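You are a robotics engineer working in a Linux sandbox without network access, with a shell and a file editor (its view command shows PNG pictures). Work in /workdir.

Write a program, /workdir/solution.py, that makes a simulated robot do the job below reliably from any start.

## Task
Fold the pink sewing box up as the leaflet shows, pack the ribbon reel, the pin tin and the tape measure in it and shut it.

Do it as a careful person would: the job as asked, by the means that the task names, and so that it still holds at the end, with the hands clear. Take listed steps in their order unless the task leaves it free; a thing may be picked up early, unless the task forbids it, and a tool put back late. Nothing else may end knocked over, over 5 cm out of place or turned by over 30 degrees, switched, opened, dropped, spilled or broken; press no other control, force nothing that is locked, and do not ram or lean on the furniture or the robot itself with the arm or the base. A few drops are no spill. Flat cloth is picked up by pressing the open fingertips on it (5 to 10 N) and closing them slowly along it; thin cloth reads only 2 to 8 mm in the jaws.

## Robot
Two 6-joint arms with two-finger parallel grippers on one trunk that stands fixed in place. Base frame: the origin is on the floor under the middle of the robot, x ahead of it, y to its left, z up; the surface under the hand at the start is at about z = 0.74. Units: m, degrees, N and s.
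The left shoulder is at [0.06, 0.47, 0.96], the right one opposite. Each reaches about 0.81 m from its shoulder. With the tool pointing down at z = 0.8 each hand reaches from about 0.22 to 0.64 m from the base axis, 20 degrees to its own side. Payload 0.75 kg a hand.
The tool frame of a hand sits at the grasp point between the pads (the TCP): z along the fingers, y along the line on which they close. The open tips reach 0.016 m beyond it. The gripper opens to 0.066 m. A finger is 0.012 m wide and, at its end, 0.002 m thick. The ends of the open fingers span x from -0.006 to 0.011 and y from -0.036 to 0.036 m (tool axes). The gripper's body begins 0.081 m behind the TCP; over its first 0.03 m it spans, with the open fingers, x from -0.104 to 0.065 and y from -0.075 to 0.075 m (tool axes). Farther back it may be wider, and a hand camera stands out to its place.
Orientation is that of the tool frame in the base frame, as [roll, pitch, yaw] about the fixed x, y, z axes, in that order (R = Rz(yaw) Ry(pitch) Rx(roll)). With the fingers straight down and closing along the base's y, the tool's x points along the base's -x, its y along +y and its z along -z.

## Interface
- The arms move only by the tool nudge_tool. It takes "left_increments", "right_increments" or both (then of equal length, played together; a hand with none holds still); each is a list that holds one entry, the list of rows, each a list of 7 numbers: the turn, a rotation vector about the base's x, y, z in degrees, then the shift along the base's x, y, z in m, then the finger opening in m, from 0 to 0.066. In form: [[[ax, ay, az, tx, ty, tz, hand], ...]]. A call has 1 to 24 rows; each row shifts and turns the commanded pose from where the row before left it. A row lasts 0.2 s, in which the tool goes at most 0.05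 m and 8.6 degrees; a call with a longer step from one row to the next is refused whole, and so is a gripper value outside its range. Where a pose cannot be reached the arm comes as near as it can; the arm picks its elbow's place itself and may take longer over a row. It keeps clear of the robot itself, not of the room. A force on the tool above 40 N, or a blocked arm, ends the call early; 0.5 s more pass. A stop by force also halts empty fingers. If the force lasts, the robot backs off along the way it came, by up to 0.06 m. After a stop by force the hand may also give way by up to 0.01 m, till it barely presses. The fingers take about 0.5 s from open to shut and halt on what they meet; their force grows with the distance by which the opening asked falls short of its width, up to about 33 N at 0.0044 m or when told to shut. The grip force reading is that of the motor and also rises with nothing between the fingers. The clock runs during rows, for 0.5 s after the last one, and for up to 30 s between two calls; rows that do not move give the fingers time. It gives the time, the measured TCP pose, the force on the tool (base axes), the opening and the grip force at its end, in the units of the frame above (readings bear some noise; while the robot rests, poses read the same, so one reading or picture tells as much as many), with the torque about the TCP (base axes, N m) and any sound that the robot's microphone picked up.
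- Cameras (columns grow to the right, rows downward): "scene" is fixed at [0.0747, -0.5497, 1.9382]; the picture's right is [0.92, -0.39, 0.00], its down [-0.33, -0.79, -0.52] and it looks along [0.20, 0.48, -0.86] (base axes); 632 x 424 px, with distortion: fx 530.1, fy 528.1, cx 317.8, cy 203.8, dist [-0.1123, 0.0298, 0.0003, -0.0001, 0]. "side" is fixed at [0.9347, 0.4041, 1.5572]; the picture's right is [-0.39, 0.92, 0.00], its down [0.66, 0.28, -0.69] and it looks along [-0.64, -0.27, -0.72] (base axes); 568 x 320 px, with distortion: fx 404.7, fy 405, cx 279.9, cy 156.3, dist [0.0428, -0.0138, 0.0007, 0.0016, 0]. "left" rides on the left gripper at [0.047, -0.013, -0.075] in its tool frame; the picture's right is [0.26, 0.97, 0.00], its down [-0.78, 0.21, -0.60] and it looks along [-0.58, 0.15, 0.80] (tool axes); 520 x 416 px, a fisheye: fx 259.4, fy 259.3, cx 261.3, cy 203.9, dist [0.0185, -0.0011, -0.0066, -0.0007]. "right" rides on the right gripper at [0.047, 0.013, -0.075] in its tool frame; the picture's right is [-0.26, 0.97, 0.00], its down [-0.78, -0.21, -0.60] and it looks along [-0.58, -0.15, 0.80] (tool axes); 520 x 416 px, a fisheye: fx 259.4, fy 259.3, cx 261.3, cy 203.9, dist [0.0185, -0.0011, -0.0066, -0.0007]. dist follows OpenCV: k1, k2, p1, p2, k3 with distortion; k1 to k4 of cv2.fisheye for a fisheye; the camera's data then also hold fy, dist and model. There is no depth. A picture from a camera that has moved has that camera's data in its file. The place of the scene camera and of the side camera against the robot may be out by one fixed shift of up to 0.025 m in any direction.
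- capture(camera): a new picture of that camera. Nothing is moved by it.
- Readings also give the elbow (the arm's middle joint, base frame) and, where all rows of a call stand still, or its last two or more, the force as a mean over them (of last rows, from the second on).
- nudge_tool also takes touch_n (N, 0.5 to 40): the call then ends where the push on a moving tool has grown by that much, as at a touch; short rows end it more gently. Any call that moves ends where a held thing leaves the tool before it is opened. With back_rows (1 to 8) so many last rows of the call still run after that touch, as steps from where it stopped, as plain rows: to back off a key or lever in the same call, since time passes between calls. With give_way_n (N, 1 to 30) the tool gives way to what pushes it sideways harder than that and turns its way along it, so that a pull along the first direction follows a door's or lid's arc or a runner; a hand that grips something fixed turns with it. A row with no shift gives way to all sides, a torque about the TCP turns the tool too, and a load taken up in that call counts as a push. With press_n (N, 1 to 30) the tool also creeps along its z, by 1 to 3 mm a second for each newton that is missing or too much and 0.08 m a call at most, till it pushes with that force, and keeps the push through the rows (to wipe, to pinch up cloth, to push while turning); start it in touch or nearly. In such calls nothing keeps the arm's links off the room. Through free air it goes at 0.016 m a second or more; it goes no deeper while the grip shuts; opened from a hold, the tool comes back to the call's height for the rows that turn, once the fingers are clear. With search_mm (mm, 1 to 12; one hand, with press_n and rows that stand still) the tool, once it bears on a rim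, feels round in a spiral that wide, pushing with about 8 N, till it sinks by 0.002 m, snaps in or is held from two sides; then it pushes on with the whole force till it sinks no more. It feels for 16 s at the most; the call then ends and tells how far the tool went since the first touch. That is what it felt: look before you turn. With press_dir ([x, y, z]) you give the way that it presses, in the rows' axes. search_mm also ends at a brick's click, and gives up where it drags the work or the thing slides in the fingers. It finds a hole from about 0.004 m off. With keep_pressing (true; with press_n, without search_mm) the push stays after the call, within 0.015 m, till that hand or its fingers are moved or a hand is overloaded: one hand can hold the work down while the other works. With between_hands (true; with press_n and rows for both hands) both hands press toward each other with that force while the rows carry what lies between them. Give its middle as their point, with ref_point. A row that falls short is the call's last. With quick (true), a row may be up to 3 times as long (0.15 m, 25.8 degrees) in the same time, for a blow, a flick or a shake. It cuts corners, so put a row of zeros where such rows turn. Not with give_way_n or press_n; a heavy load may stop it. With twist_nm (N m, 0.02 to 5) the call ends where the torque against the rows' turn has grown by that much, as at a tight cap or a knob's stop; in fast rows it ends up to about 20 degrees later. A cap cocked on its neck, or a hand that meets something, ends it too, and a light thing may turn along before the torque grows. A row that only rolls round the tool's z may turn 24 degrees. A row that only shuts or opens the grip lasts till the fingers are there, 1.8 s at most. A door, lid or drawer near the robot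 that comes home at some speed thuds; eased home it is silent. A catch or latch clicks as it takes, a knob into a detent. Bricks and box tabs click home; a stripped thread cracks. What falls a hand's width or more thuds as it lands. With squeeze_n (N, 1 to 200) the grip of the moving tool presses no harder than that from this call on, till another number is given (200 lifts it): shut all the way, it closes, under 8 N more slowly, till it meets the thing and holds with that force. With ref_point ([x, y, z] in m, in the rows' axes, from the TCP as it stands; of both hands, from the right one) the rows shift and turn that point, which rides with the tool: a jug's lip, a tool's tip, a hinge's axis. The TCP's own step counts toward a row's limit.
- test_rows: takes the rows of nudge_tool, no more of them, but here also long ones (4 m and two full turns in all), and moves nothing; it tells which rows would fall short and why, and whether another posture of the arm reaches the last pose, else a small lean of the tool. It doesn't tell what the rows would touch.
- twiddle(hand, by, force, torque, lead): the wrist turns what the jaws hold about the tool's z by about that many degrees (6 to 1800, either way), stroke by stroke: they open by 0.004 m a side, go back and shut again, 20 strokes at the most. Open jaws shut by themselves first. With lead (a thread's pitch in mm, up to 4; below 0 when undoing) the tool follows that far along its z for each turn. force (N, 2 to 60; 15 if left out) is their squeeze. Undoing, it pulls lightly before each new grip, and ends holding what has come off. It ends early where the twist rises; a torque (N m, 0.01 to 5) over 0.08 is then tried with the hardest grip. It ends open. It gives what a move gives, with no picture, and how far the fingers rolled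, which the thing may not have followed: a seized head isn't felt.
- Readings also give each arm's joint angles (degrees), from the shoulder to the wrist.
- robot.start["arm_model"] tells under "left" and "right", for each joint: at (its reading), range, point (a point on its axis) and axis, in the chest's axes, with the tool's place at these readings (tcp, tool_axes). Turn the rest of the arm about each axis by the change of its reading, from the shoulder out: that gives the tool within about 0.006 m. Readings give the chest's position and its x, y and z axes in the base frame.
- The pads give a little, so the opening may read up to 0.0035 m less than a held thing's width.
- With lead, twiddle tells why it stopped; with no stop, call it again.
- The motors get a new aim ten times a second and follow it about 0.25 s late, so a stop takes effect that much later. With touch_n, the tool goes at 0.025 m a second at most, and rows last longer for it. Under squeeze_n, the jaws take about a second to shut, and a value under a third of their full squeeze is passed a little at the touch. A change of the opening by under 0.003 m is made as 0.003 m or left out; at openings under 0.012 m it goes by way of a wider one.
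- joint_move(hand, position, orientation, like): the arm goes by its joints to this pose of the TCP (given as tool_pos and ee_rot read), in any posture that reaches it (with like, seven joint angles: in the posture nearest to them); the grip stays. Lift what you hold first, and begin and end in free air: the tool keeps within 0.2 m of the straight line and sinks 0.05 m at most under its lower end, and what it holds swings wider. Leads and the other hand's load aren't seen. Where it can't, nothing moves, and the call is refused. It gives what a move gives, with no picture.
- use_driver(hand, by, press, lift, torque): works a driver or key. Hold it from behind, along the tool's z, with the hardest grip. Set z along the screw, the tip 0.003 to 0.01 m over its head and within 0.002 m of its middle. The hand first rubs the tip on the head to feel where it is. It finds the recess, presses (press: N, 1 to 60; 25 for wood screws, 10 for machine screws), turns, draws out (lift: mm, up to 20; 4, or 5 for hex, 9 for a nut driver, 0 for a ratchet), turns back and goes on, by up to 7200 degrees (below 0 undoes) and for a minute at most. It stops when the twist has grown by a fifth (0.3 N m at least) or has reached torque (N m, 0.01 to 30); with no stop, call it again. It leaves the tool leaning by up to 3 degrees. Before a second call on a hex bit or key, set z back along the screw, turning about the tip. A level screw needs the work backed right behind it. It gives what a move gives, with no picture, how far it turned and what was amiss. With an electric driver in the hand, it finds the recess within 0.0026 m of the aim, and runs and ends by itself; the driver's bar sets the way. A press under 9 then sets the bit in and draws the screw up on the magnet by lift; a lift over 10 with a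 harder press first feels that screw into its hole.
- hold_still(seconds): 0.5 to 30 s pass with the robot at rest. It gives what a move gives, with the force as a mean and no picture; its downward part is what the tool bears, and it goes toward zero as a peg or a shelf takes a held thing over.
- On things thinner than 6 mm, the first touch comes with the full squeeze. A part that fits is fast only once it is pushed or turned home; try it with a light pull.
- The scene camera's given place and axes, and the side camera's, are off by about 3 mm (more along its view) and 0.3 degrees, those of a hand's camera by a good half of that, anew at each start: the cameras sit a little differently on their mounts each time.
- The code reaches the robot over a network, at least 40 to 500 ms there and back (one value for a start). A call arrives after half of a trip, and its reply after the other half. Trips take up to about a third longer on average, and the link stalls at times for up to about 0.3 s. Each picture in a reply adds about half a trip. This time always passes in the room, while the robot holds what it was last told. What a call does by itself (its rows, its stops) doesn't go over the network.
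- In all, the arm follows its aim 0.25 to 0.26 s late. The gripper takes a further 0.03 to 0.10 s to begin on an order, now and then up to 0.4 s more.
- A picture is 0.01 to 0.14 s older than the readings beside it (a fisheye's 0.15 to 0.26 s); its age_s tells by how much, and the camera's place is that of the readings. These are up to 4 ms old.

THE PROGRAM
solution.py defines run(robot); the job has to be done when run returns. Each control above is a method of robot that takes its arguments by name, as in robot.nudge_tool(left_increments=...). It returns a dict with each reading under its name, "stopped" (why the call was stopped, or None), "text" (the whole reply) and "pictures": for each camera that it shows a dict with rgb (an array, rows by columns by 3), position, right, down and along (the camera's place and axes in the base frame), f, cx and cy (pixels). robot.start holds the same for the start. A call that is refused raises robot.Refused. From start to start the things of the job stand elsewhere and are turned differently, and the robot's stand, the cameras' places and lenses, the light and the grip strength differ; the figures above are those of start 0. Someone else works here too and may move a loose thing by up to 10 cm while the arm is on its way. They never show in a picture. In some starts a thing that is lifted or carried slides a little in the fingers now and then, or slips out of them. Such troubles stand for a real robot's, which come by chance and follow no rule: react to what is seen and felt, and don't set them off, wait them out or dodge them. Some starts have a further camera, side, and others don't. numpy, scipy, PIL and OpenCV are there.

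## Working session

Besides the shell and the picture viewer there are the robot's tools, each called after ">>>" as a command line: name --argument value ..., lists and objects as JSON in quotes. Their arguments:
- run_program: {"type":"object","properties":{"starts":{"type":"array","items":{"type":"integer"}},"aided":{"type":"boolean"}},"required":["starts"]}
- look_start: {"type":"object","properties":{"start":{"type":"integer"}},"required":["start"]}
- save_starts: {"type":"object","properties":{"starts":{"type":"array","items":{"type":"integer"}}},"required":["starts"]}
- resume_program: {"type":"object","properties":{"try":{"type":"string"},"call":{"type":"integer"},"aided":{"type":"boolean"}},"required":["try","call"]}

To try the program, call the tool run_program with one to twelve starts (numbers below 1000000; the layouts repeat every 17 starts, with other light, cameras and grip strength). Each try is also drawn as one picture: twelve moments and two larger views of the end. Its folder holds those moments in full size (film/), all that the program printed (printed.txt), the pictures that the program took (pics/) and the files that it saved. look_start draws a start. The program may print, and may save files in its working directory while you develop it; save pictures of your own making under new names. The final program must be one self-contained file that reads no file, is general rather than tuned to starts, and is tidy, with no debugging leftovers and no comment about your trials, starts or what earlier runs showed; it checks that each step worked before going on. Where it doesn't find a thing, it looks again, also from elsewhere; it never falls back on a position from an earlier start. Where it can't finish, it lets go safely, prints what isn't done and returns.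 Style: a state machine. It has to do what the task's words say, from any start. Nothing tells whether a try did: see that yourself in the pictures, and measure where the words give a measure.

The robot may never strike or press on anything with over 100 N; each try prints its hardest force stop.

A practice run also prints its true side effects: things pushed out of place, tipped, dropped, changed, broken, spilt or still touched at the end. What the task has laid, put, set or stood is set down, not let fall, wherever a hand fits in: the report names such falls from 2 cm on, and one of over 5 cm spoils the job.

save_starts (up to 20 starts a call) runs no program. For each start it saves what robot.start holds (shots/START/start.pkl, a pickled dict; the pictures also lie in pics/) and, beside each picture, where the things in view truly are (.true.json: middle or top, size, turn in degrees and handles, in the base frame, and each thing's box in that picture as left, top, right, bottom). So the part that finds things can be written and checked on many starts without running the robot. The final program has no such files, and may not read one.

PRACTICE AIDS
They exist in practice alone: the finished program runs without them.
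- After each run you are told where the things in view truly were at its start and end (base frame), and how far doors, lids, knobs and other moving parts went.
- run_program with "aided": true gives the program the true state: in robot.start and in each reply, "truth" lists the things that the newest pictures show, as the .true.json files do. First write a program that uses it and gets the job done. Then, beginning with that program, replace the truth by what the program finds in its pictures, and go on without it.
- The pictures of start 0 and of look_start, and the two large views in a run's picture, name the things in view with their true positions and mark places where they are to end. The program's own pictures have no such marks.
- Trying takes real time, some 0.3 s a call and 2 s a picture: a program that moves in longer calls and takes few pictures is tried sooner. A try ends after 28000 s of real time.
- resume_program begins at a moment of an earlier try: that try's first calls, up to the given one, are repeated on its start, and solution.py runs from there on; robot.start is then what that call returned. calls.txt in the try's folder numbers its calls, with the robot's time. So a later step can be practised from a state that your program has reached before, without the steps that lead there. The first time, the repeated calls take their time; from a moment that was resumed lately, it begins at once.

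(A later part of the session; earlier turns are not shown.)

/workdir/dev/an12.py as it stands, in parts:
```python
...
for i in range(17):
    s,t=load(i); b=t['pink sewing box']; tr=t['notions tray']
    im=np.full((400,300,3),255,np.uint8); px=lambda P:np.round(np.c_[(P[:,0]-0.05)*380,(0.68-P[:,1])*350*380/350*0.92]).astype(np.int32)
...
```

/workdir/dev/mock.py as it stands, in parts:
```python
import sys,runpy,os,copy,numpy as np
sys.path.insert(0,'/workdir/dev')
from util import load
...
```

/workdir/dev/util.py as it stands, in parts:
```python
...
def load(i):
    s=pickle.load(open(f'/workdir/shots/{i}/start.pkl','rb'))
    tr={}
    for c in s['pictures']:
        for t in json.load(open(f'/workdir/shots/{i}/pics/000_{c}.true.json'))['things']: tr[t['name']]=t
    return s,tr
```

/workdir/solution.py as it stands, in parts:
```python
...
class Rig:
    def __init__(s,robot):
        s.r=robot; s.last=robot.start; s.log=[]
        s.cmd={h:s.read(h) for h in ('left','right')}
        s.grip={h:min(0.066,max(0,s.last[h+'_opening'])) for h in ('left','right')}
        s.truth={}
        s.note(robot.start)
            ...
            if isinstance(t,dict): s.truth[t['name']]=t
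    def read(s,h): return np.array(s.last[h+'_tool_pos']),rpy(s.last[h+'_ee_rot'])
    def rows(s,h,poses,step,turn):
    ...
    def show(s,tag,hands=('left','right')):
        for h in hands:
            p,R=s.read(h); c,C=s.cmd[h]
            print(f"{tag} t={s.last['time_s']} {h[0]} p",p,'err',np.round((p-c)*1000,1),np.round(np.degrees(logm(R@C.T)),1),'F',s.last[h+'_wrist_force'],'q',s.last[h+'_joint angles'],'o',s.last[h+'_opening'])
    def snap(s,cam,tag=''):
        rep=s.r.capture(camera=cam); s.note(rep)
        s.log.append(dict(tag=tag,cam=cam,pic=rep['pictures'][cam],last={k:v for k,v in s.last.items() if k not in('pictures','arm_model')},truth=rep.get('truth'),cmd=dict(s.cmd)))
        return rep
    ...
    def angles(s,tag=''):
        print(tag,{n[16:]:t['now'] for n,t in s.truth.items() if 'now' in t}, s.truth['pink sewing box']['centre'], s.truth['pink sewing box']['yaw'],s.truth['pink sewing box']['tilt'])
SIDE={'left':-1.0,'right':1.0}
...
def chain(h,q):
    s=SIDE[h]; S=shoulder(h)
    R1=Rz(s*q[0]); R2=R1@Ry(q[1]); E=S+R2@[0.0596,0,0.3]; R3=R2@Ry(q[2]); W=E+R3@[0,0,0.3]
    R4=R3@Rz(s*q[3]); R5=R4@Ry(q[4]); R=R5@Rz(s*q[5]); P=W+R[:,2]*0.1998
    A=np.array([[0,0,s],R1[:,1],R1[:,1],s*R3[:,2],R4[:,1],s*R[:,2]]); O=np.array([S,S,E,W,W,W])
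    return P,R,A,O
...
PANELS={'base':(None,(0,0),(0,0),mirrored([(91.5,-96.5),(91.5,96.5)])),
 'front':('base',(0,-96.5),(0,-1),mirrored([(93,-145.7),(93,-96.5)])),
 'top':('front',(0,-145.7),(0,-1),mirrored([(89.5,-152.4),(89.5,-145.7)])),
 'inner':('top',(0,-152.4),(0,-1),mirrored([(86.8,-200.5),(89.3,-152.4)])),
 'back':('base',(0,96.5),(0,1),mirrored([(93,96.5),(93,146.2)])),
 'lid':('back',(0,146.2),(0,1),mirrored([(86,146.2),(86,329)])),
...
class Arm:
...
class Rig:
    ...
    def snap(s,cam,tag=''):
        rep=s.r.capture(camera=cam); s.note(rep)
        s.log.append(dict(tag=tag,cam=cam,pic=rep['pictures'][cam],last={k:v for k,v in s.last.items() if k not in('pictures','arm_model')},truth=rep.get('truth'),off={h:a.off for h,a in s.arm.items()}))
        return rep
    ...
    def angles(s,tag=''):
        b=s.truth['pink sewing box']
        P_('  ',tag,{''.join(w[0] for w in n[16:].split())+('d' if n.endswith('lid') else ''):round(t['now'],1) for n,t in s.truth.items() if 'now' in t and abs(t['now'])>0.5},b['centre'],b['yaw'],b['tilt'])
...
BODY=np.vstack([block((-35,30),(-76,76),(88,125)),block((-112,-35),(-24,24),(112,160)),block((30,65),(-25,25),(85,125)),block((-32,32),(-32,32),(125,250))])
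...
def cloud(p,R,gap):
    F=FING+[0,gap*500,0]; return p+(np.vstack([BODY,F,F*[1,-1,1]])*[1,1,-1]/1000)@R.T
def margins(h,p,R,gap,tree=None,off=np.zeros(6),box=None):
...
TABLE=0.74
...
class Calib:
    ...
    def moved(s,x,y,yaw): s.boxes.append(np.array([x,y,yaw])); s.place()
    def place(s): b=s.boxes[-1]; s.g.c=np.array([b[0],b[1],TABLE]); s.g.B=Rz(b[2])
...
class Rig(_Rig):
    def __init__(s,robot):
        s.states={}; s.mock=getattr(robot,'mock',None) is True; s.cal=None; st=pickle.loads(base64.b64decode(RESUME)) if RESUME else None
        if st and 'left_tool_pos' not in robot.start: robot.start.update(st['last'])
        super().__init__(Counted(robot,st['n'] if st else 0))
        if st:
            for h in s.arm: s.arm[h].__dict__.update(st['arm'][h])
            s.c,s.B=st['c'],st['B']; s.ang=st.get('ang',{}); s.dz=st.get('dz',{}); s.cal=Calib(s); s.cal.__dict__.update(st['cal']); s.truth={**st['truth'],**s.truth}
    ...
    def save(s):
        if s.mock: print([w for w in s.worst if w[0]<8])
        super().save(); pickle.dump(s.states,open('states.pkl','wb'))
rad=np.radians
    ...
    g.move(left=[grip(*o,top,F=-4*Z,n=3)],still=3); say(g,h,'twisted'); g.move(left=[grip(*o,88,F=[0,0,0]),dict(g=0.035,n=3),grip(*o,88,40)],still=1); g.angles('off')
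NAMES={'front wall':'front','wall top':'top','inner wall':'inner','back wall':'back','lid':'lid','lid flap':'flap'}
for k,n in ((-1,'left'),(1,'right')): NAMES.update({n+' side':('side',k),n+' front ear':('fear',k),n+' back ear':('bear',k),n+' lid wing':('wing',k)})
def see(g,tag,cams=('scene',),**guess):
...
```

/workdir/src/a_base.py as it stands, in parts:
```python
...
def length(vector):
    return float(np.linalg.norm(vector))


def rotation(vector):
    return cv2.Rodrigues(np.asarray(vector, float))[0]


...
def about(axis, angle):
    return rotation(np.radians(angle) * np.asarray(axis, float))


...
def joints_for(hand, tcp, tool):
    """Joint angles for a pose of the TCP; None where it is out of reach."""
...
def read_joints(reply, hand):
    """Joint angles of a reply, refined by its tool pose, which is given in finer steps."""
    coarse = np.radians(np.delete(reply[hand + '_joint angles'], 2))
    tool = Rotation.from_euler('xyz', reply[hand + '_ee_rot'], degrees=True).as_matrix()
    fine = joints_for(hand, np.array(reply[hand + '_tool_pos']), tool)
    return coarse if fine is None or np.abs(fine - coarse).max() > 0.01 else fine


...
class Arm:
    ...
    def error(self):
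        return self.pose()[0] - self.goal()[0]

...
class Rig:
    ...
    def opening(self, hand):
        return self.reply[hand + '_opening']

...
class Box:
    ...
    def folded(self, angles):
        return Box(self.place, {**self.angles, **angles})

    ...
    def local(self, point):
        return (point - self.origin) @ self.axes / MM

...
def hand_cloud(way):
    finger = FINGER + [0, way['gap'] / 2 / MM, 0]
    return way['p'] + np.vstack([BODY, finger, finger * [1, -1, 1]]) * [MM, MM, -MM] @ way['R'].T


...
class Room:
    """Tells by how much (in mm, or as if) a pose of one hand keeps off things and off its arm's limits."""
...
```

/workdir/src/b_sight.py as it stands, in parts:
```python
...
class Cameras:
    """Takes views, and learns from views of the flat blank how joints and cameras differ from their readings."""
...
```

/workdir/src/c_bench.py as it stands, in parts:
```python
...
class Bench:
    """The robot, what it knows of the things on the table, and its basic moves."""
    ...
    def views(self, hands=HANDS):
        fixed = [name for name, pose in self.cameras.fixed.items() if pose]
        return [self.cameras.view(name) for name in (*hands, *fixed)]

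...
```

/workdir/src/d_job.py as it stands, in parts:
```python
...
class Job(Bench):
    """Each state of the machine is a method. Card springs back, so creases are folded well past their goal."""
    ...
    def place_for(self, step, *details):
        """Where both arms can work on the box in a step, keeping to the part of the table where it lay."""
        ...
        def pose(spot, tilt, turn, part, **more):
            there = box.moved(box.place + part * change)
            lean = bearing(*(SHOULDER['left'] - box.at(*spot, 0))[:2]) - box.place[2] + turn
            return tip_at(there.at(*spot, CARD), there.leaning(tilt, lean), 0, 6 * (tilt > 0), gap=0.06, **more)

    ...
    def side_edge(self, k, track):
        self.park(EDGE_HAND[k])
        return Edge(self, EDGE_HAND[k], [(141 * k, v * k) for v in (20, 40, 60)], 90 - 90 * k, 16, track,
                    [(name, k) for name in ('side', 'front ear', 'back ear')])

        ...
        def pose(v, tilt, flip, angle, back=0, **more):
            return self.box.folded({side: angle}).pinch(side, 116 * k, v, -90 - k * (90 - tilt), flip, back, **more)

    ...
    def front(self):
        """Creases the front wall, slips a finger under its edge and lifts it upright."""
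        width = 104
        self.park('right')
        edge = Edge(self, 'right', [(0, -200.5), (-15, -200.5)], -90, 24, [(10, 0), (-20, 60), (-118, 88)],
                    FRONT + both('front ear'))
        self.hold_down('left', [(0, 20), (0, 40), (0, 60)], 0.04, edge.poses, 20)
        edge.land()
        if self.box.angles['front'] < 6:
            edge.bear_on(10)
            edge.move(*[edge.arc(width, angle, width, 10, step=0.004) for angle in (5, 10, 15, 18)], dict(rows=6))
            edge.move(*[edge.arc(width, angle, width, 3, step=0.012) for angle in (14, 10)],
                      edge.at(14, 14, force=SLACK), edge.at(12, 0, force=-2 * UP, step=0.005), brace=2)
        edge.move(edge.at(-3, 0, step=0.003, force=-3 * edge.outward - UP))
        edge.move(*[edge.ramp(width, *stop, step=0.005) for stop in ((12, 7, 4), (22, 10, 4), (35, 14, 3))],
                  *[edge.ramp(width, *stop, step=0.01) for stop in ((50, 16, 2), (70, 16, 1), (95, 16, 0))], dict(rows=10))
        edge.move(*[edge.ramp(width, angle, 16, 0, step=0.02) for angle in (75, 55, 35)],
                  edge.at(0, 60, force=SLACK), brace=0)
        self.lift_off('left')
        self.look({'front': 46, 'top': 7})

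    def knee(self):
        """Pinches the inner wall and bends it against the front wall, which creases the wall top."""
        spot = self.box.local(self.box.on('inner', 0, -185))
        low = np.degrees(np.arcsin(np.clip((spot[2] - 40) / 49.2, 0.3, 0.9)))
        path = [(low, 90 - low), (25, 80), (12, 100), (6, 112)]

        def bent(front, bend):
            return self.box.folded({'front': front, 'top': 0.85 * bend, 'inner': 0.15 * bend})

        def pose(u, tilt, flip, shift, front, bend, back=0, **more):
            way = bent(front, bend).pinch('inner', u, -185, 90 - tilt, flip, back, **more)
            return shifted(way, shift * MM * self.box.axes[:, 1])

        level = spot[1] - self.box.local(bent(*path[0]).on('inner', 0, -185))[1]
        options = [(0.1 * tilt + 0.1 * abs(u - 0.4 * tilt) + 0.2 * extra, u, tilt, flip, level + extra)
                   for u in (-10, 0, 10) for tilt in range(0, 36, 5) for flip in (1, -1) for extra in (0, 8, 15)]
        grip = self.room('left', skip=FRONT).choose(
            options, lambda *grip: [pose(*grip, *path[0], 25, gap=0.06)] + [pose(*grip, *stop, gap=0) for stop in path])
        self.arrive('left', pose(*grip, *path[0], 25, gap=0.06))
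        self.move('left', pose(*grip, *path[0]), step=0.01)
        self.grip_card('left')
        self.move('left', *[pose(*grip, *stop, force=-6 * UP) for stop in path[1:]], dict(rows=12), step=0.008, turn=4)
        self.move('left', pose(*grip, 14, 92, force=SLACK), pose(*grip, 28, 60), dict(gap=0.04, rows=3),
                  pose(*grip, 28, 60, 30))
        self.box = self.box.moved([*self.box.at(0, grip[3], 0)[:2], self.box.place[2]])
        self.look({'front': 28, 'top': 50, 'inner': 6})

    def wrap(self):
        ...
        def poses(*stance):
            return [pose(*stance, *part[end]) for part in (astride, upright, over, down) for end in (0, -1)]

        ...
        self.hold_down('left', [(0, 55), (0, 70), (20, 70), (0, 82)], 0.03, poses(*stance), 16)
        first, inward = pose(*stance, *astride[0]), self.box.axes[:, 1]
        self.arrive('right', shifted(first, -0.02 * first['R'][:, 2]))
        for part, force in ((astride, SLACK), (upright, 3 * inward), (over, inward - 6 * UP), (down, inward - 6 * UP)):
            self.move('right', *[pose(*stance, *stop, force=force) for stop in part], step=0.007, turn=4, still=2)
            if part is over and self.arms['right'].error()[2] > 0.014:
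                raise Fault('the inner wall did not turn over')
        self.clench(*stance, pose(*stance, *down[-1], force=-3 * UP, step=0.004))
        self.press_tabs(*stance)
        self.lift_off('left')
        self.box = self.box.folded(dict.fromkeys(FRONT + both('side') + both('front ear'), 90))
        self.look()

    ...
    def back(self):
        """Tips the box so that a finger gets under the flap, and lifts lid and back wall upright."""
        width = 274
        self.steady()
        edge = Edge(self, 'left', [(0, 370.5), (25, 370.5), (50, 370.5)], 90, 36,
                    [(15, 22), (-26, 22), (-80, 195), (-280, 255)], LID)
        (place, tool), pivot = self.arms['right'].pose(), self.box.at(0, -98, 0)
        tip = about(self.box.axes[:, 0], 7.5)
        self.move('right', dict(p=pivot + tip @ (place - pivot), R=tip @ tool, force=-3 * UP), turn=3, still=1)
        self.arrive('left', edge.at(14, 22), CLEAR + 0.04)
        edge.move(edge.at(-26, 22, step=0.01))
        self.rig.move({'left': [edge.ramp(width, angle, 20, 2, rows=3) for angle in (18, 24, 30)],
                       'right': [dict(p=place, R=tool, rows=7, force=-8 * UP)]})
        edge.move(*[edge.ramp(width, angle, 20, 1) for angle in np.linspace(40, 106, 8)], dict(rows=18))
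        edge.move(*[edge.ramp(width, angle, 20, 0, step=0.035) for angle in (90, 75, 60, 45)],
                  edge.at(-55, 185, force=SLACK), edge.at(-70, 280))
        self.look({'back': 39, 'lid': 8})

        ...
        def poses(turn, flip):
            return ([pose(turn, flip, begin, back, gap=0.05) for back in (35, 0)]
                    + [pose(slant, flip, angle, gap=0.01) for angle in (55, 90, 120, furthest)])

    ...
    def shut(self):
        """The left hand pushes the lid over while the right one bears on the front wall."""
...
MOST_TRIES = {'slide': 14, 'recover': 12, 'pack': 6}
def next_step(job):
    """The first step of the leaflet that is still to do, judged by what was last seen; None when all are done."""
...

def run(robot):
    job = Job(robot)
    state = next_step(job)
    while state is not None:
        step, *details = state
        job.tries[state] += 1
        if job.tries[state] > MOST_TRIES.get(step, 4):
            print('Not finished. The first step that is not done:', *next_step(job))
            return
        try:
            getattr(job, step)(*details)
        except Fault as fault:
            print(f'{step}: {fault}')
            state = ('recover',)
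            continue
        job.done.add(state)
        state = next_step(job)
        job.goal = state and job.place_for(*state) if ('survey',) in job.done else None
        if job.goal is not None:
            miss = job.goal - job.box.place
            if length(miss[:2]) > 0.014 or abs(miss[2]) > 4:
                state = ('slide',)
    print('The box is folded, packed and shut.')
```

```bash
cd /workdir && python3 - <<'E'
s=open('src/d_job.py').read()
i=s.index('def run(robot):')
s=s[:i]+'''def next_state(job):
    """The next step, or first a slide of the box to where that step can be done."""
    state = next_step(job)
    job.goal = job.place_for(*state) if state and ('survey',) in job.done else None
    if job.goal is not None:
        miss = job.goal - job.box.place
        if length(miss[:2]) > 0.014 or abs(miss[2]) > 4:
            return ('slide',)
    return state


def run(robot):
    job = Job(robot)
    state = next_state(job)
    while state is not None:
        step, *details = state
        job.tries[state] += 1
        if job.tries[state] > MOST_TRIES.get(step, 4):
            print('Not finished. The first step that is not done:', *next_step(job))
            return
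        try:
            getattr(job, step)(*details)
            job.done.add(state)
            state = next_state(job)
        except Fault as fault:
            print(f'{step}: {fault}')
            state = ('recover',)
    print('The box is folded, packed and shut.')
'''
open('src/d_job.py','w').write(s)
E
cat > dev/harness.py <<'E'


# ================================================================ development harness (never in the final build)
import base64 as _b64, pickle as _pk, sys as _sys, time as _time, traceback as _tb, copy as _copy, zlib as _z
np.set_printoptions(precision=1, suppress=True, linewidth=250)
_NAMES = {'front wall': 'front', 'wall top': 'top', 'inner wall': 'inner', 'back wall': 'back', 'lid': 'lid', 'lid flap': 'flap'}
for _k, _n in ((-1, 'left'), (1, 'right')):
    _NAMES.update({_n + ' side': ('side', _k), _n + ' front ear': ('front ear', _k), _n + ' back ear': ('back ear', _k), _n + ' lid wing': ('wing', _k)})
_STEPS = 'calibrate survey slide crease side ears square front knee wrap tabs shift back wing flap pack shut recover'.split()
class _D: n = 0; out = []; truth = {}; fresh = set(); views = []; looks = []; states = {}; job = None; mock = False; t = 0; state = ''; last = None; cpu = 0; stop = None
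def _short(n): return n[:2] if isinstance(n, str) else n[0][0] + '-+'[n[1] > 0]
def _P(*a): _D.out.append(' '.join(str(x) for x in a))
def _tbox():
    b = _D.truth.get('pink sewing box')
    if b is None: return None
    ang = {_NAMES[n[16:]]: t['now'] for n, t in _D.truth.items() if n[16:] in _NAMES}
    return Box((*b['centre'][:2], b['yaw']), ang)
def _bs(b, ref=None):
    if b is None: return ''
    fresh = {_NAMES[n[16:]] for n in _D.fresh if n[16:] in _NAMES}
    s = '(%.0f %.0f %.1f)' % (b.place[0] * 1e3, b.place[1] * 1e3, b.place[2])
    if ref is not None: s += ' d(%.0f %.0f %.1f)' % tuple((b.place - ref.place) * [1e3, 1e3, 1])
    for n, a in b.angles.items():
        if abs(a) > 2.5 or ref is not None and abs(ref.angles[n]) > 2.5:
            s += ' %s%.0f' % (_short(n) + ':', a) + ('' if ref is None else ('/' if n in fresh else '?') + '%.0f' % ref.angles[n])
    return s
class _Counted:
    def __init__(s, r): s.r = r; s.start = r.start; s.Refused = r.Refused; s.see(r.start)
    def see(s, rep):
        for t in rep.get('truth') or []: _D.truth[t['name']] = t; _D.fresh.add(t['name'])
        if 'left_tool_pos' in rep: _D.last = {k: v for k, v in rep.items() if k not in ('pictures', 'arm_model', 'truth')}
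        _D.t = rep.get('time_s', _D.t)
    def __getattr__(s, k):
        f = getattr(s.r, k)
        def call(*a, **kw):
            _D.n += 1
            if k != 'capture': _D.fresh = set()
            rep = f(*a, **kw); s.see(rep)
            if rep.get('stopped'): _P('   !! STOP', _D.n, rep['text'][:260].replace('\n', ' | '))
            heard = re.search(r'[^\n.]*heard[^\n.]*', rep.get('text', ''))
            if heard: _P('   !! SOUND', _D.n, heard[0][-80:])
            return rep
        return call
def _where():
    f, o = _sys._getframe(2), []
    while f and f.f_code.co_name not in ('run', '_step'):
        if f.f_code.co_name not in ('move', 'go', '_move', '_log'): o.append('%s:%d' % (f.f_code.co_name, f.f_lineno))
        f = f.f_back
    return '<'.join([x.split(':')[0] for x in o[:-1]] + o[-1:])
_move0 = Rig.move
def _move(s, ways, *a, **k):
    w = _where(); _D.where = w
    try: _move0(s, ways, *a, **k)
    finally:
        job, t = _D.job, _tbox(); o = '  %d %.0fs %s' % (_D.n, _D.t, w)
        for h in HANDS:
            if h in ways or h in job.busy:
                b = job.box or WORLD; arm = s.arms[h]
                o += ' |%s %s e%s F%s w%.1f' % (h[0].upper(), b.local(arm.pose()[0]).round().astype(int), (arm.error() @ b.axes * 1e3).round().astype(int), (np.array(s.reply[h + '_wrist_force']) @ b.axes).round().astype(int), s.opening(h) * 1e3)
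        if t is not None and not _D.mock:
            p = getattr(_D, 'prev', t); d = (t.place - p.place) * [1e3, 1e3, 1]; o += ' ||'
            if np.abs(d).max() > 1.1: o += ' box+%s' % d.round().astype(int)
            if _D.truth['pink sewing box'].get('tilt', 0) > 1: o += ' tilt%s' % _D.truth['pink sewing box']['tilt']
            o += ''.join(' %s:%.0f' % (_short(n), x) for n, x in t.angles.items() if abs(x - p.angles[n]) > 2)
            _D.prev = Box(t.place if np.abs(d).max() > 1.1 else p.place, {n: x if abs(x - p.angles[n]) > 2 else p.angles[n] for n, x in t.angles.items()})
        _P(re.sub(r'\[ +', '[', re.sub(r'(?<=\S)  +', ' ', o)))
Rig.move = _move
_view0 = Cameras.view
def _view(s, name):
    v = _view0(s, name); v.number = len(_D.views)
    lens = {k: x for k, x in v.lens.items() if k != 'rgb'}
    _D.views.append(dict(call=_D.n, cam=name, state=_D.state, where=_where(), lens=lens, png=cv2.imencode('.png', np.asarray(v.lens['rgb']))[1], pose=(v.origin, v.axes), doubt=v.doubt, clear=cv2.imencode('.png', np.uint8(v.clear))[1], truth=dict(_D.truth), fresh=set(_D.fresh), q={h: (a.q, a.offset, a.gap) for h, a in s.rig.arms.items()}))
    return v
Cameras.view = _view
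def _wrap(cls, name, after):
    f = getattr(cls, name)
    def _log(s, *a, **k):
        first, before, t0 = len(_D.views), getattr(s, 'box', None), _time.process_time()
        r = f(s, *a, **k); after(s, r, first, before, _time.process_time() - t0, *a, **k); return r
    setattr(cls, name, _log)
def _measured(s, fit, first, before, cpu, views, expect, *a, **k):
    _P('  LOOK %d v%d share %.2f found %d cpu %.1f' % (len(_D.looks), views[0].number, fit.share, fit.found, cpu), _bs(fit.box, _tbox()))
    _D.looks.append(dict(views=[v.number for v in views], before=(before.place, before.angles), expect=expect, after=(fit.box.place, fit.box.angles), state=_D.state))
_wrap(Bench, 'measure', _measured)
_wrap(Bench, 'glance', lambda s, r, first, before, cpu, *a, **k: _D.mock or _P('  glance v%d' % first, (s.box.place - before.place) * [1e3, 1e3, 1], 'vs truth', '' if _tbox() is None else (s.box.place - _tbox().place) * [1e3, 1e3, 1]))
_wrap(Cameras, 'sight', lambda s, r, first, before, cpu, hand, *a: _P('  sight v%d' % first, hand, len(s.sightings), 'discord %.1f' % s.discord, np.degrees(s.errors[hand][:6]), _bs(r, _tbox())))
_choose0 = Room.choose
def _choose(s, options, poses, *a, **k):
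    w = _where(); t0 = _time.process_time()
    try: r = _choose0(s, options, poses, *a, **k)
    except Fault:
        if options:
            rank = sorted([(min((v, n) for way in poses(*o[1:]) for n, v in s.margins(way).items()), o[1:]) for o in options[::max(1, len(options) // 150)]], key=lambda x: -x[0][0])
            _P('   !! NOROOM', w, [(round(m[0]), m[1], _tidy(o)) for m, o in rank[:3]])
        raise
    cpu = _time.process_time() - t0; m = min((v, n) for way in poses(*r) for n, v in s.margins(way).items())
    _P('   choose', w, s.arm.hand, _tidy(r), '%.0f %s' % m, 'cpu %.1f' % cpu, '!! TIGHT' * bool(m[0] < 2)); return r
def _tidy(o): return str([np.round(x).astype(int).tolist() for x in o]).replace(',', '')
Room.choose = _choose
_find0 = find_notion
def find_notion(name, views, middle, reach, *a, **k):
    r = _find0(name, views, middle, reach, *a, **k); t = _D.truth.get(name)
    _P('  find', name, 'v%d' % views[0].number, None if r is None else r * [1e3, 1e3, 1], 'truth', t and (np.array(t['centre']) * 1e3, t['yaw'], t.get('tilt'))); return r
class _Stop(Exception): pass
def _snapshot(job):
    return _copy.deepcopy(dict(n=_D.n, job={k: v for k, v in job.__dict__.items() if k not in ('rig', 'arms', 'cameras', 'box')}, box=job.box and (job.box.place, job.box.angles), arms={h: a.__dict__ for h, a in job.arms.items()},
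                cameras={k: v for k, v in job.cameras.__dict__.items() if k not in ('rig', 'outline')}, clicks=job.rig.clicks, truth=_D.truth, last=_D.last))
def _stepper(name):
    f = getattr(Job, name)
    def _step(job, *a):
        if _sys._getframe(1).f_code.co_name != 'run': return f(job, *a)
        _D.state = ' '.join(map(str, (name, *a))); snap = _snapshot(job); snap['job']['tries'][(name, *a)] -= 1; _D.states[_D.n] = snap
        _P('== call %d %.0fs %s' % (_D.n, _D.t, _D.state), job.goal * [1e3, 1e3, 1] if name in ('slide', 'shift') else '')
        if name == _UNTIL or name == 'recover' and job.tries['recover',] > _FAULTS: raise _Stop
        try: return f(job, *a)
        except Fault as e: _P('   !! FAULT', _D.state, e, [x.lineno for x in _tb.extract_tb(e.__traceback__)][1:]); raise
    setattr(Job, name, _step)
for _n in _STEPS:
    if hasattr(Job, _n): _stepper(_n)
_init0 = Job.__init__
def _init(job, robot):
    st = _pk.loads(_z.decompress(_b64.b64decode(_RESUME))) if _RESUME else None
    if st:
        if 'left_tool_pos' not in robot.start: robot.start.update(st['last'])
        robot.start.setdefault('pictures', {})
    _init0(job, robot); _D.job = job
    if st:
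        _D.n = st['n']; job.__dict__.update(st['job']); job.box = st['box'] and Box(*st['box']); job.cameras.__dict__.update(st['cameras']); job.rig.clicks = st['clicks']; _D.truth = {**st['truth'], **_D.truth}
        for h, a in job.arms.items(): a.__dict__.update(st['arms'][h])
Job.__init__ = _init
_run0 = run
def run(robot):
    try: _run0(_Counted(robot))
    except _Stop: _P('stopped for development')
    except Exception: _P('   !! CRASH', _tb.format_exc()); print(_tb.format_exc())
    _P('== end call %d %.0fs cpu %.0f' % (_D.n, _D.t, _time.process_time()), _bs(_tbox()))
    open('out.txt', 'w').write('\n'.join(_D.out) + '\n')
    if not _D.mock:
        _pk.dump(dict(views=_D.views, looks=_D.looks), open('views.pkl', 'wb')); _pk.dump(_D.states, open('states.pkl', 'wb'))
E
cat > build.py <<'E'
"""build.py [final] [until=STEP] [faults=N] [resume=RUN:CALL] [out=FILE]"""
import sys,glob,pickle,base64,zlib
o=dict(a.split('=') if '=' in a else (a,1) for a in sys.argv[1:])
s='\n\n'.join(open(f).read().rstrip('\n')+'\n' for f in sorted(glob.glob('/workdir/src/*.py')))
if 'final' not in o:
    res=None
    if 'resume' in o:
        r,c=o['resume'].split(':'); d=sorted(glob.glob('/workdir/runs/'+r+'*'))[-1]
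        res=base64.b64encode(zlib.compress(pickle.dumps(pickle.load(open(d+'/states.pkl','rb'))[int(c)]))).decode()
    s+=open('/workdir/dev/harness.py').read()+f"_UNTIL, _FAULTS, _RESUME = {o.get('until')!r}, {int(o.get('faults',99))}, {res!r}\n"
open(o.get('out','/workdir/solution.py'),'w').write(s)
E
cat > dev/mock2.py <<'E'
"""Dry run with perfect tracking and stubbed vision: mock2.py LAYOUT [seed]"""
import sys,os,numpy as np,subprocess
os.environ['OMP_NUM_THREADS']='1'
sys.path.insert(0,'/workdir/dev')
from util import load
from scipy.spatial.transform import Rotation as Rot
from scipy.spatial import cKDTree
L=int(sys.argv[1]); seed=int(sys.argv[2]) if len(sys.argv)>2 else 0; rng=np.random.default_rng(seed*100+L); noise=float(seed>0)
d=f'/tmp/mock/{L}_{seed}'; os.makedirs(d,exist_ok=True); os.chdir(d)
subprocess.run(['python3','/workdir/build.py','faults=1',f'out={d}/s.py'])
exec(compile(open('s.py').read(),'s.py','exec'))
_D.mock=True
st,tr=load(L)
LEAF={0:(605,130,12),4:(576,45,10),5:(635,55,8),9:(585,95,-18),2:(610,130,2),13:(600,200,-12)}
x,y,a=LEAF.get(L,(max(659,tr['pink sewing box']['centre'][0]*1e3+225),130,0)); s_,h_=np.mgrid[-210:211:10,0:341:10].reshape(2,-1)
leaf=cKDTree((np.c_[h_*sin(15),s_,h_*cos(15)]@about(UP,a).T+[x,y,740])*MM)
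t=tr['notions tray']; TRAY=Box((*t['centre'][:2],t['yaw']))
def stack():
    f,o=sys._getframe(),{}
    while f: o[f.f_code.co_name]=f; f=f.f_back
    return o
plan0=Arm.plan; QUEUE={}
def plan(s,*a,**k):
    p=plan0(s,*a,**k); QUEUE[s.hand]=[e[1][0] for e in p]; return p
Arm.plan=plan
class Robot:
    class Refused(Exception): pass
    def __init__(s):
        s.start=dict(st,truth=list(tr.values())); s.cur={k:v for k,v in st.items() if k!='pictures'}; s.q={h:read_joints(st,h) for h in HANDS}; s.cmd={h:chain(h,s.q[h])[:2] for h in HANDS}
    def rep(s):
        for h in HANDS:
            p,R=chain(h,s.q[h])[:2]; s.cur[h+'_tool_pos']=list(p); s.cur[h+'_ee_rot']=list(Rot.from_matrix(R).as_euler('xyz',degrees=True)); s.cur[h+'_joint angles']=list(np.insert(np.degrees(s.q[h]),2,0))
        return dict(s.cur,stopped=None,text='click' if 'press_tabs' in stack() or 'tabs' in stack() else '')
    def nudge_tool(s,left_increments=None,right_increments=None,**kw):
        n=len((left_increments or right_increments)[0]); assert 1<=n<=24; warn={}; S=stack(); job=_D.job
        def low(k,v,lim):
            if v<lim: warn[k]=min(warn.get(k,99),round(v*1e3))
        free=any(k in S for k in ('arrive','travel')) and job.box is not None
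        if free: c=job.box.cloud(); boxtree=cKDTree(c[c[:,2]>TABLE+0.006].reshape(-1,3))
        for k in range(n):
            for h,r in zip(HANDS,(left_increments,right_increments)):
                if r is None: continue
                x=r[0][k]; assert len(r[0])==n and np.linalg.norm(x[:3])<=8.6 and np.linalg.norm(x[3:6])<=0.05 and 0<=x[6]<=0.066,x
                p,R=s.cmd[h]; s.cmd[h]=(p+x[3:6],rotation(np.radians(x[:3]))@R); q=joints_for(h,*s.cmd[h])
                if QUEUE[h]: s.q[h]=QUEUE[h].pop(0)
                least=0.002
                if h=='right' and any(k in S for k in ('clench','press_tabs','steady','tabs')): least=0.0085
                if h=='right' and 'pack' in S and x[6]<0.04: least=S['pack'].f_locals['width']-0.002
                s.cur[h+'_opening']=max(x[6],least)
                if q is None: warn['UNREACH '+h]=1; continue
                dq=np.degrees(q)
                if abs(dq[4])<8 or dq[1]>67 or dq[4]>126 or abs(dq[3])>175 or abs(dq[5])>175 or dq[2]<12 or dq[2]>170: warn['LIMIT '+h]=dq.round()
            C={h:hand_cloud(dict(zip('pR',job.arms[h].pose(s.q[h])),gap=s.cur[h+'_opening'])) for h in HANDS}
            low('hands',cKDTree(C['left']).query(C['right'],distance_upper_bound=0.05)[0].min(),0.012)
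            for h,r in zip(HANDS,(left_increments,right_increments)):
                if r is None: continue
                c=C[h]; low('table '+h,c[:len(BODY),2].min()-TABLE,0.004); low('stand '+h,np.maximum(c[:,0]-0.175,c[:,2]-0.833).min(),0.0)
                low('leaflet '+h,leaf.query(c,distance_upper_bound=0.05)[0].min(),0.015)
                if 'pack' not in S: l=np.abs(TRAY.local(c)); low('tray '+h,np.max(l-[130,65,24],axis=1).min()*MM,0.002)
                if free: low('box '+h,boxtree.query(c,distance_upper_bound=0.05)[0].min(),0.004)
        if warn: _P('   !! WARN',_D.where,warn)
        s.cur['time_s']=round(s.cur['time_s']+0.2*n+0.9,1); return s.rep()
    def hold_still(s,seconds): s.cur['time_s']+=seconds+0.3; return s.rep()
class V: number=0
Cameras.view=lambda s,name:V()
def find_box(views,box,*a): b=tr['pink sewing box']; return 1,Box((*b['centre'][:2],b['yaw']))
OFF={h:noise*rng.normal(size=6)*np.radians([0.3,0.6,0.6,1.5,1.5,2.5]) for h in HANDS}
def sight(s,hand,blank): s.rig.arms[hand].offset=OFF[hand]; return blank
Cameras.sight=sight; Cameras.agree=lambda s:True; Cameras.settle_fixed=lambda s,b:None
class F: share=1; found=500; support={n:1 for n in PANELS}
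def measure(s,views,expect,*a,**k):
    f=F(); f.box=s.box.folded({n:a+noise*rng.normal()*1.5 for n,a in expect.items()}); f.box=f.box.moved(f.box.place+noise*rng.normal(size=3)*[0.002,0.002,0.7])
    l=np.abs(TRAY.local(f.box.cloud())); c=np.max(l-[130,65,10],axis=1).min()
    if c<3: _P('   !! WARN box on tray',round(c))
    c=leaf.query(f.box.cloud())[0].min()
    if c<0.01: _P('   !! WARN box at leaflet',round(c*1e3))
    return f
Bench.measure=measure; Bench.glance=lambda s,h,*a,**k:None
def find_notion(name,views,middle,reach,*a,**k):
    return _D.job.notions.get(name,np.array([*tr[name]['centre'][:2],tr[name]['yaw']*(name=='pin tin')]))
if os.path.exists('/workdir/dev/mock_extra.py'): exec(open('/workdir/dev/mock_extra.py').read())
run(Robot())
E
time python3 dev/mock2.py 15; grep -E "==|!!" /tmp/mock/15_0/out.txt | cut -c1-220
```

```text
wing: the left hand has no room
wing: the left hand has no room
== call 0 0s calibrate 
== call 5 18s survey 
== call 6 21s slide [375. 130.  10.]
== call 12 39s crease -1 
== call 24 76s crease 1 
== call 37 117s side 1 
== call 53 165s side -1 
== call 68 211s ears back ear 
== call 83 262s ears front ear 
== call 97 309s front 
== call 112 353s knee 
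== call 118 370s slide [385.  60.  10.]
== call 123 384s wrap 
   !! WARN wrap:1344 {'tray right': -3}
== call 141 428s back 
== call 149 457s wing 1 
   !! NOROOM wing:1417 [(-4, 'straight', '[0 1]'), (-4, 'straight', '[0 -1]'), (-4, 'straight', '[6 1]')]
   !! FAULT wing 1 the left hand has no room [1417, 1810, 444]
== call 149 457s recover 
== call 153 466s wing 1 
   !! NOROOM wing:1417 [(-4, 'straight', '[0 1]'), (-4, 'straight', '[0 -1]'), (-4, 'straight', '[6 1]')]
   !! FAULT wing 1 the left hand has no room [1417, 1810, 444]
== call 158 477s recover 
== end call 158 477s cpu 3 (404 82 -2.0)
real	0m3.176s
user	0m3.143s
sys	0m0.069s
```

```bash
cd /workdir && cat > mockall.sh <<'E'
#!/bin/bash
# mockall.sh [seed] [layouts]
S=${1:-0}; shift; LS=${@:-$(seq 0 16)}
export OMP_NUM_THREADS=1 OPENBLAS_NUM_THREADS=1
echo $LS | tr ' ' '\n' | xargs -P2 -I{} sh -c "python3 /workdir/dev/mock2.py {} $S >/dev/null"
for L in $LS; do echo "#$L $(grep -E '== call.*(slide|shift)' /tmp/mock/${L}_$S/out.txt | sed 's/.*\[/[/' | tr '\n' ' ') $(grep '== end' /tmp/mock/${L}_$S/out.txt | cut -c8-)"; grep -E "!!" /tmp/mock/${L}_$S/out.txt | grep -v FAULT | awk '!s[$0]++' | cut -c6-${W:-150} | head -${N:-6}; done
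E
chmod +x mockall.sh; ./mockall.sh
```

```text
#0 [375. 155.  10.] [360. 150.  10.] [375. 155.  10.] [385. 170.  10.] [385. 135.  10.]  call 249 761s cpu 4 (340 191 9.0)
 WARN box on tray 2
 WARN box on tray 0
oose hold_down<crease:1179 right [-110 60 54 -81] -0 shoulder cpu 0.0 !! TIGHT
 WARN hold_down<crease:1179 {'LIMIT right': array([ 65.,  68.,  58.,  69.,  36., -97.])}
 WARN bear_on<crease:1181 {'LIMIT right': array([ 63.,  68.,  58.,  69.,  35., -97.])}
 WARN crease:1184 {'LIMIT right': array([ 65.,  68.,  58.,  69.,  36., -97.])}
#1 [394.  130.   13.4] [385.  60.  10.]  call 160 489s cpu 3 (434 162 10.0)
oose ears:1238 right [45 -133 45] -4 reach cpu 0.1 !! TIGHT
 WARN wrap:1344 {'tray right': 1}
 NOROOM wing:1417 [(-4, 'straight', '[0 1]'), (-4, 'straight', '[0 -1]'), (-4, 'straight', '[6 1]')]
#2 [375. 130.  10.] [385.  60.  10.]  call 158 477s cpu 3 (386 127 -16.0)
 WARN wrap:1344 {'tray right': -2}
 NOROOM wing:1417 [(-4, 'straight', '[0 1]'), (-4, 'straight', '[0 -1]'), (-4, 'straight', '[6 1]')]
#3 [422.  130.   18.5] [385. 135.  10.] [385.  60.  10.]  call 164 497s cpu 3 (462 97 13.0)
oose ears:1238 right [40 -128 45] 2 reach cpu 0.1 !! TIGHT
 WARN wrap:1344 {'tray right': -7}
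 NOROOM wing:1417 [(-4, 'straight', '[0 1]'), (-4, 'straight', '[0 -1]'), (-4, 'straight', '[6 1]')]
#4 [375. 130.  10.] [346. 130.  10.] [375. 130.  10.] [385.  60.  10.]  call 168 505s cpu 4 (326 126 20.0)
 WARN land<crease:1180 {'leaflet left': 14}
 WARN bear_on<crease:1181 {'leaflet left': 14}
 WARN land<side:1196 {'leaflet left': 14}
 WARN side:1197 {'leaflet left': 14}
oose ears:1238 right [40 -128 45] 0 things cpu 0.1 !! TIGHT
 NOROOM wing:1417 [(-4, 'straight', '[0 1]'), (-4, 'straight', '[0 -1]'), (-4, 'straight', '[6 1]')]
#5 [375. 130.  10.] [385.  60.  10.]  call 158 479s cpu 3 (355 100 15.0)
 WARN wrap:1344 {'tray right': -7}
 NOROOM wing:1417 [(-4, 'straight', '[0 1]'), (-4, 'straight', '[0 -1]'), (-4, 'straight', '[6 1]')]
#6 [437.  160.   21.2] [397. 200.  10.]  call 92 286s cpu 2 (477 201 -2.0)
 WARN box on tray -9
oose hold_down<ears:1243 right [0 -45 54 -142] -1 things cpu 0.1 !! TIGHT
 WARN arrive<hold_down<ears:1243 {'box right': 3}
 NOROOM ears:1238 [(-58, 'shoulder', '[50 -127 45]'), (-99, 'reach', '[0 -187 0]'), (-99, 'reach', '[0 -187 45]')]
#7 [399.  130.   14.3] [385. 135.  10.] [385.  60.  10.]  call 163 494s cpu 3 (439 140 25.0)
oose ears:1238 right [40 -128 45] 2 reach cpu 0.1 !! TIGHT
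 WARN wrap:1344 {'tray right': -3}
 NOROOM wing:1417 [(-4, 'straight', '[0 1]'), (-4, 'straight', '[0 -1]'), (-4, 'straight', '[6 1]')]
#8 [375. 130.  10.] [385.  60.  10.]  call 158 477s cpu 3 (355 109 9.0)
 WARN wrap:1344 {'tray right': -1}
 NOROOM wing:1417 [(-4, 'straight', '[0 1]'), (-4, 'straight', '[0 -1]'), (-4, 'straight', '[6 1]')]
#9 [375. 130.  10.] [385.  60.  10.]  call 158 480s cpu 3 (355 49 -3.0)
 WARN arrive<ears:1246 {'leaflet right': 4}
 WARN ears:1247 {'leaflet right': 3}
 WARN wrap:1344 {'tray right': 0}
 NOROOM wing:1417 [(-4, 'straight', '[0 1]'), (-4, 'straight', '[0 -1]'), (-4, 'straight', '[6 1]')]
#10 [413.  130.   16.8] [385. 135.  10.] [385.  60.  10.]  call 165 499s cpu 2 (453 109 -3.0)
oose ears:1238 right [40 -128 45] 2 reach cpu 0.1 !! TIGHT
 NOROOM wing:1417 [(-4, 'straight', '[0 1]'), (-4, 'straight', '[0 -1]'), (-4, 'straight', '[6 1]')]
#11 [419.  130.   17.9] [385. 140.  10.]  call 232 718s cpu 4 (459 173 -8.0)
 WARN box on tray -9
oose ears:1238 right [45 -128 45] 2 straight cpu 0.1 !! TIGHT
 WARN arrive<ears:1246 {'box right': 3}
 WARN arrive<land<front:1280 {'tray right': -11}
 WARN land<front:1280 {'tray right': -20}
 WARN bear_on<front:1282 {'tray right': -20}
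#12 [406.  130.   15.6] [385. 135.  10.] [385.  75.  10.]  call 164 499s cpu 3 (446 192 -2.0)
oose ears:1238 right [40 -128 45] 2 reach cpu 0.1 !! TIGHT
oose wrap:1339 right [5 0] -1 things cpu 0.0 !! TIGHT
 WARN wrap:1344 {'tray right': -1}
 NOROOM wing:1417 [(-6, 'straight', '[0 1]'), (-6, 'straight', '[0 -1]'), (-6, 'straight', '[6 1]')]
#13 [375. 130.  10.] [385.  70.  10.]  call 158 480s cpu 3 (350 156 28.0)
 WARN arrive<ears:1246 {'leaflet right': 14}
 WARN wrap:1344 {'tray right': -7}
 NOROOM wing:1417 [(-5, 'straight', '[0 1]'), (-5, 'straight', '[0 -1]'), (-5, 'straight', '[6 1]')]
#14 [438.  150.   21.3] [398. 145.  10.]  call 234 720s cpu 4 (478 197 -1.0)
 WARN box on tray -4
 WARN land<side:1196 {'tray right': -5}
 WARN side:1197 {'tray right': -5}
 WARN side:1198 {'tray right': -2}
 WARN box on tray -9
oose ears:1238 right [45 -129 45] -2 reach cpu 0.1 !! TIGHT
#15 [375. 130.  10.] [385.  60.  10.]  call 158 477s cpu 3 (404 82 -2.0)
 WARN wrap:1344 {'tray right': -3}
 NOROOM wing:1417 [(-4, 'straight', '[0 1]'), (-4, 'straight', '[0 -1]'), (-4, 'straight', '[6 1]')]
#16 [460. 205.  25.]  call 58 177s cpu 2 (500 267 -9.0)
 WARN box on tray -9
oose hold_down<side:1194 right [-45 -65 48 -161] 2 shoulder cpu 0.0 !! TIGHT
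 WARN hold_down<side:1194 {'LIMIT right': array([ 61.,  67.,  55., -40.,  20.,  50.])}
 WARN side:1197 {'LIMIT right': array([ 60.,  67.,  55., -40.,  20.,  50.])}
 WARN side:1201 {'LIMIT right': array([ 60.,  67.,  55., -40.,  20.,  50.])}
 WARN side:1209 {'LIMIT right': array([ 61.,  67.,  55., -40.,  20.,  50.])}
```

```bash
cd /workdir && sed -i 's/\[130,65,24\]/[65,130,24]/; s/\[130,65,10\]/[65,130,10]/' dev/mock2.py && python3 - <<'E'
import sys; sys.path.insert(0,'dev')
from util import load
import numpy as np
for i in range(17):
    s,tr=load(i); b=tr['pink sewing box']; t=tr['notions tray']
    o=[(k[:16],[int(x*1e3) for x in v['centre'][:2]], int((v.get('top_z') or v.get('foot_top_z',[0,0])[1])*1e3)-740) for k,v in tr.items() if not k.startswith('pink') and k not in('ribbon reel','pin tin','tape measure','notions tray') and 'centre' in v]
    print(i,b['centre'][:2],b['yaw'],'tray',t['centre'][:2],t['yaw']+90,o)
E
```

```text
0 [0.34, 0.191] 9.0 tray [0.443, -0.184] 41.0 []
1 [0.434, 0.162] 10.0 tray [0.548, -0.222] 207.0 []
2 [0.386, 0.127] -16.0 tray [0.431, -0.272] -11.0 []
3 [0.462, 0.097] 13.0 tray [0.428, -0.283] 40.0 []
4 [0.326, 0.126] 20.0 tray [0.373, -0.303] 46.0 [('black test lead', [705, -386], 45), ('red test lead', [702, -304], 45)]
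5 [0.355, 0.1] 15.0 tray [0.37, -0.313] 164.0 []
6 [0.477, 0.201] -2.0 tray [0.435, -0.164] 155.0 []
7 [0.439, 0.14] 25.0 tray [0.495, -0.3] 230.0 []
8 [0.355, 0.109] 9.0 tray [0.376, -0.305] -67.0 []
9 [0.355, 0.049] -3.0 tray [0.432, -0.336] 152.0 []
10 [0.453, 0.109] -3.0 tray [0.546, -0.225] 175.0 []
11 [0.459, 0.173] -8.0 tray [0.419, -0.179] 177.0 []
12 [0.446, 0.192] -2.0 tray [0.408, -0.264] -77.0 []
13 [0.35, 0.156] 28.0 tray [0.42, -0.264] 49.0 []
14 [0.478, 0.197] -1.0 tray [0.393, -0.173] 194.0 []
15 [0.404, 0.082] -2.0 tray [0.409, -0.272] 14.0 [('black test lead', [717, -450], 45)]
16 [0.5, 0.267] -9.0 tray [0.434, -0.118] -33.0 []
```

```bash
cd /workdir && N=8 ./mockall.sh 0 0 4 6 9 11 13 14 16; cat runs/03[4-7]*/out.txt | grep -iE "choose|B=|pose" | head -40 | cut -c1-200
```

```text
#0 [375. 155.  10.] [360. 150.  10.] [375. 155.  10.] [385. 170.  10.] [385. 135.  10.]  call 249 761s cpu 4 (340 191 9.0)
oose hold_down<crease:1179 right [-110 60 54 -81] -0 shoulder cpu 0.0 !! TIGHT
 WARN hold_down<crease:1179 {'LIMIT right': array([ 65.,  68.,  58.,  69.,  36., -97.])}
 WARN bear_on<crease:1181 {'LIMIT right': array([ 63.,  68.,  58.,  69.,  35., -97.])}
 WARN crease:1184 {'LIMIT right': array([ 65.,  68.,  58.,  69.,  36., -97.])}
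oose ears:1238 right [50 -127 45] -3 shoulder cpu 0.1 !! TIGHT
 WARN arrive<ears:1246 {'box right': 3}
 WARN wrap:1344 {'tray right': 0}
oose wing:1417 left [36 1] -0 straight cpu 0.0 !! TIGHT
#4 [375. 130.  10.] [346. 130.  10.] [375. 130.  10.] [385.  60.  10.]  call 168 505s cpu 3 (326 126 20.0)
 WARN land<crease:1180 {'leaflet left': 14}
 WARN bear_on<crease:1181 {'leaflet left': 14}
 WARN land<side:1196 {'leaflet left': 14}
 WARN side:1197 {'leaflet left': 14}
oose ears:1238 right [40 -128 45] 0 things cpu 0.1 !! TIGHT
 WARN wrap:1344 {'tray right': -3}
 NOROOM wing:1417 [(-4, 'straight', '[0 1]'), (-4, 'straight', '[0 -1]'), (-4, 'straight', '[6 1]')]
#6 [437.  160.   21.2] [397. 200.  10.]  call 92 286s cpu 2 (477 201 -2.0)
oose hold_down<ears:1243 right [0 -45 54 -142] -1 things cpu 0.1 !! TIGHT
 WARN arrive<hold_down<ears:1243 {'box right': 3}
 NOROOM ears:1238 [(-58, 'shoulder', '[50 -127 45]'), (-99, 'reach', '[0 -187 0]'), (-99, 'reach', '[0 -187 45]')]
#9 [375. 130.  10.] [385.  60.  10.]  call 158 480s cpu 3 (355 49 -3.0)
 WARN arrive<ears:1246 {'leaflet right': 4}
 WARN ears:1247 {'leaflet right': 3}
 NOROOM wing:1417 [(-4, 'straight', '[0 1]'), (-4, 'straight', '[0 -1]'), (-4, 'straight', '[6 1]')]
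#11 [419.  130.   17.9] [385. 140.  10.]  call 232 718s cpu 3 (459 173 -8.0)
oose ears:1238 right [45 -128 45] 2 straight cpu 0.1 !! TIGHT
 WARN arrive<ears:1246 {'box right': 3}
 WARN front:1284 {'tray right': 2}
oose wrap:1339 right [15 -20] -1 things cpu 0.0 !! TIGHT
 WARN wrap:1344 {'tray right': -7}
oose wing:1417 left [36 1] -2 straight cpu 0.0 !! TIGHT
 WARN wing:1422 {'LIMIT left': array([   3.,  -28.,  159.,   55.,   47., -176.])}
oose plan_carry<pack:1503 right [42 -20 0 35] -2 things cpu 0.1 !! TIGHT
#13 [375. 130.  10.] [385.  70.  10.]  call 158 480s cpu 3 (350 156 28.0)
 WARN arrive<ears:1246 {'leaflet right': 14}
 WARN wrap:1344 {'tray right': -3}
 NOROOM wing:1417 [(-5, 'straight', '[0 1]'), (-5, 'straight', '[0 -1]'), (-5, 'straight', '[6 1]')]
#14 [438.  150.   21.3] [398. 145.  10.]  call 234 720s cpu 4 (478 197 -1.0)
oose ears:1238 right [45 -129 45] -2 reach cpu 0.1 !! TIGHT
 WARN arrive<ears:1246 {'box right': 4}
 WARN land<front:1280 {'tray right': 2}
 WARN bear_on<front:1282 {'tray right': 2}
 WARN front:1284 {'tray right': 1}
 WARN front:1286 {'tray right': 2}
oose wrap:1339 right [20 -20] -2 things cpu 0.1 !! TIGHT
 WARN arrive<wrap:1342 {'tray right': 1}
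#16 [460. 205.  25.]  call 58 177s cpu 2 (500 267 -9.0)
oose hold_down<side:1194 right [-45 -65 48 -161] 2 shoulder cpu 0.0 !! TIGHT
 WARN hold_down<side:1194 {'LIMIT right': array([ 61.,  67.,  55., -40.,  20.,  50.])}
 WARN side:1197 {'LIMIT right': array([ 60.,  67.,  55., -40.,  20.,  50.])}
 WARN side:1201 {'LIMIT right': array([ 60.,  67.,  55., -40.,  20.,  50.])}
 WARN side:1209 {'LIMIT right': array([ 61.,  67.,  55., -40.,  20.,  50.])}
 NOROOM __init__<side_edge<side:1192 [(-99, 'reach', '[[-141 -20] 24 0 90]'), (-99, 'reach', '[[-141 -20] 24 4 90]'), (-99, 'reach', '[[-141 -20]
  choose wrap right [15  0] 10 ok
  choose hold left [ 20.   70.   18.  121.7] 7 box
   TEXT ['stopped in row 6 (right hand): the held thing left the tool; the commanded pose is now the measured one']
   STOP stopped in row 6 (right hand): the held thing left the tool; the commanded pose is now the measured one
  choose ear left [10  0  0] 10 ok
  choose ear left [15  0  0] 10 ok
  choose edge left [  0.  370.5  36.   20.    1. ] 10 ok
  choose wrap right [15  0] 10 ok
  choose hold left [ 20.   70.   18.  121.7] 7 box
  choose ear left [10  0  0] 10 ok
  choose ear left [15  0  0] 10 ok
  choose edge left [  0.  370.5  36.   20.    1. ] 10 ok
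  choose wing left [18 -1] 10 ok
  choose vee left [20 -1] 10 ok
  choose wing left [12 -1] 10 ok
  choose vee left [14  1] 10 ok
  choose flap left [ 0 -1 25] 10 ok
  choose vee left [-1] 3 table
  choose push left [ 20  25 110] 10 ok
  choose stop right [ 0 36  0] 10 ok
   TEXT ['stopped in row 22 (left hand): the force on the tool passed its limit at 89 N (the readings are from after the stop); the commanded pose is now the measured one']
   STOP stopped in row 22 (left hand): the force on the tool passed its limit at 89 N (the readings are from after the stop); the commanded pose is now the measured one
FAULT stopped in row 22 (left hand): the force on the tool passed its limit at 89 N (the readings are from after the stop); the commanded pose is now the measured one
  choose wing left [28 -1] 10 ok
  choose wing left [36  1] 10 ok
  choose wing left [12 -1] 10 ok
  choose flap left [ 0 -1 22] 10 ok
  choose push left [ 0 42 10] 10 ok
  choose stop right [ 0 48 10] 10 ok
  choose tuck right [0] 10 ok
```

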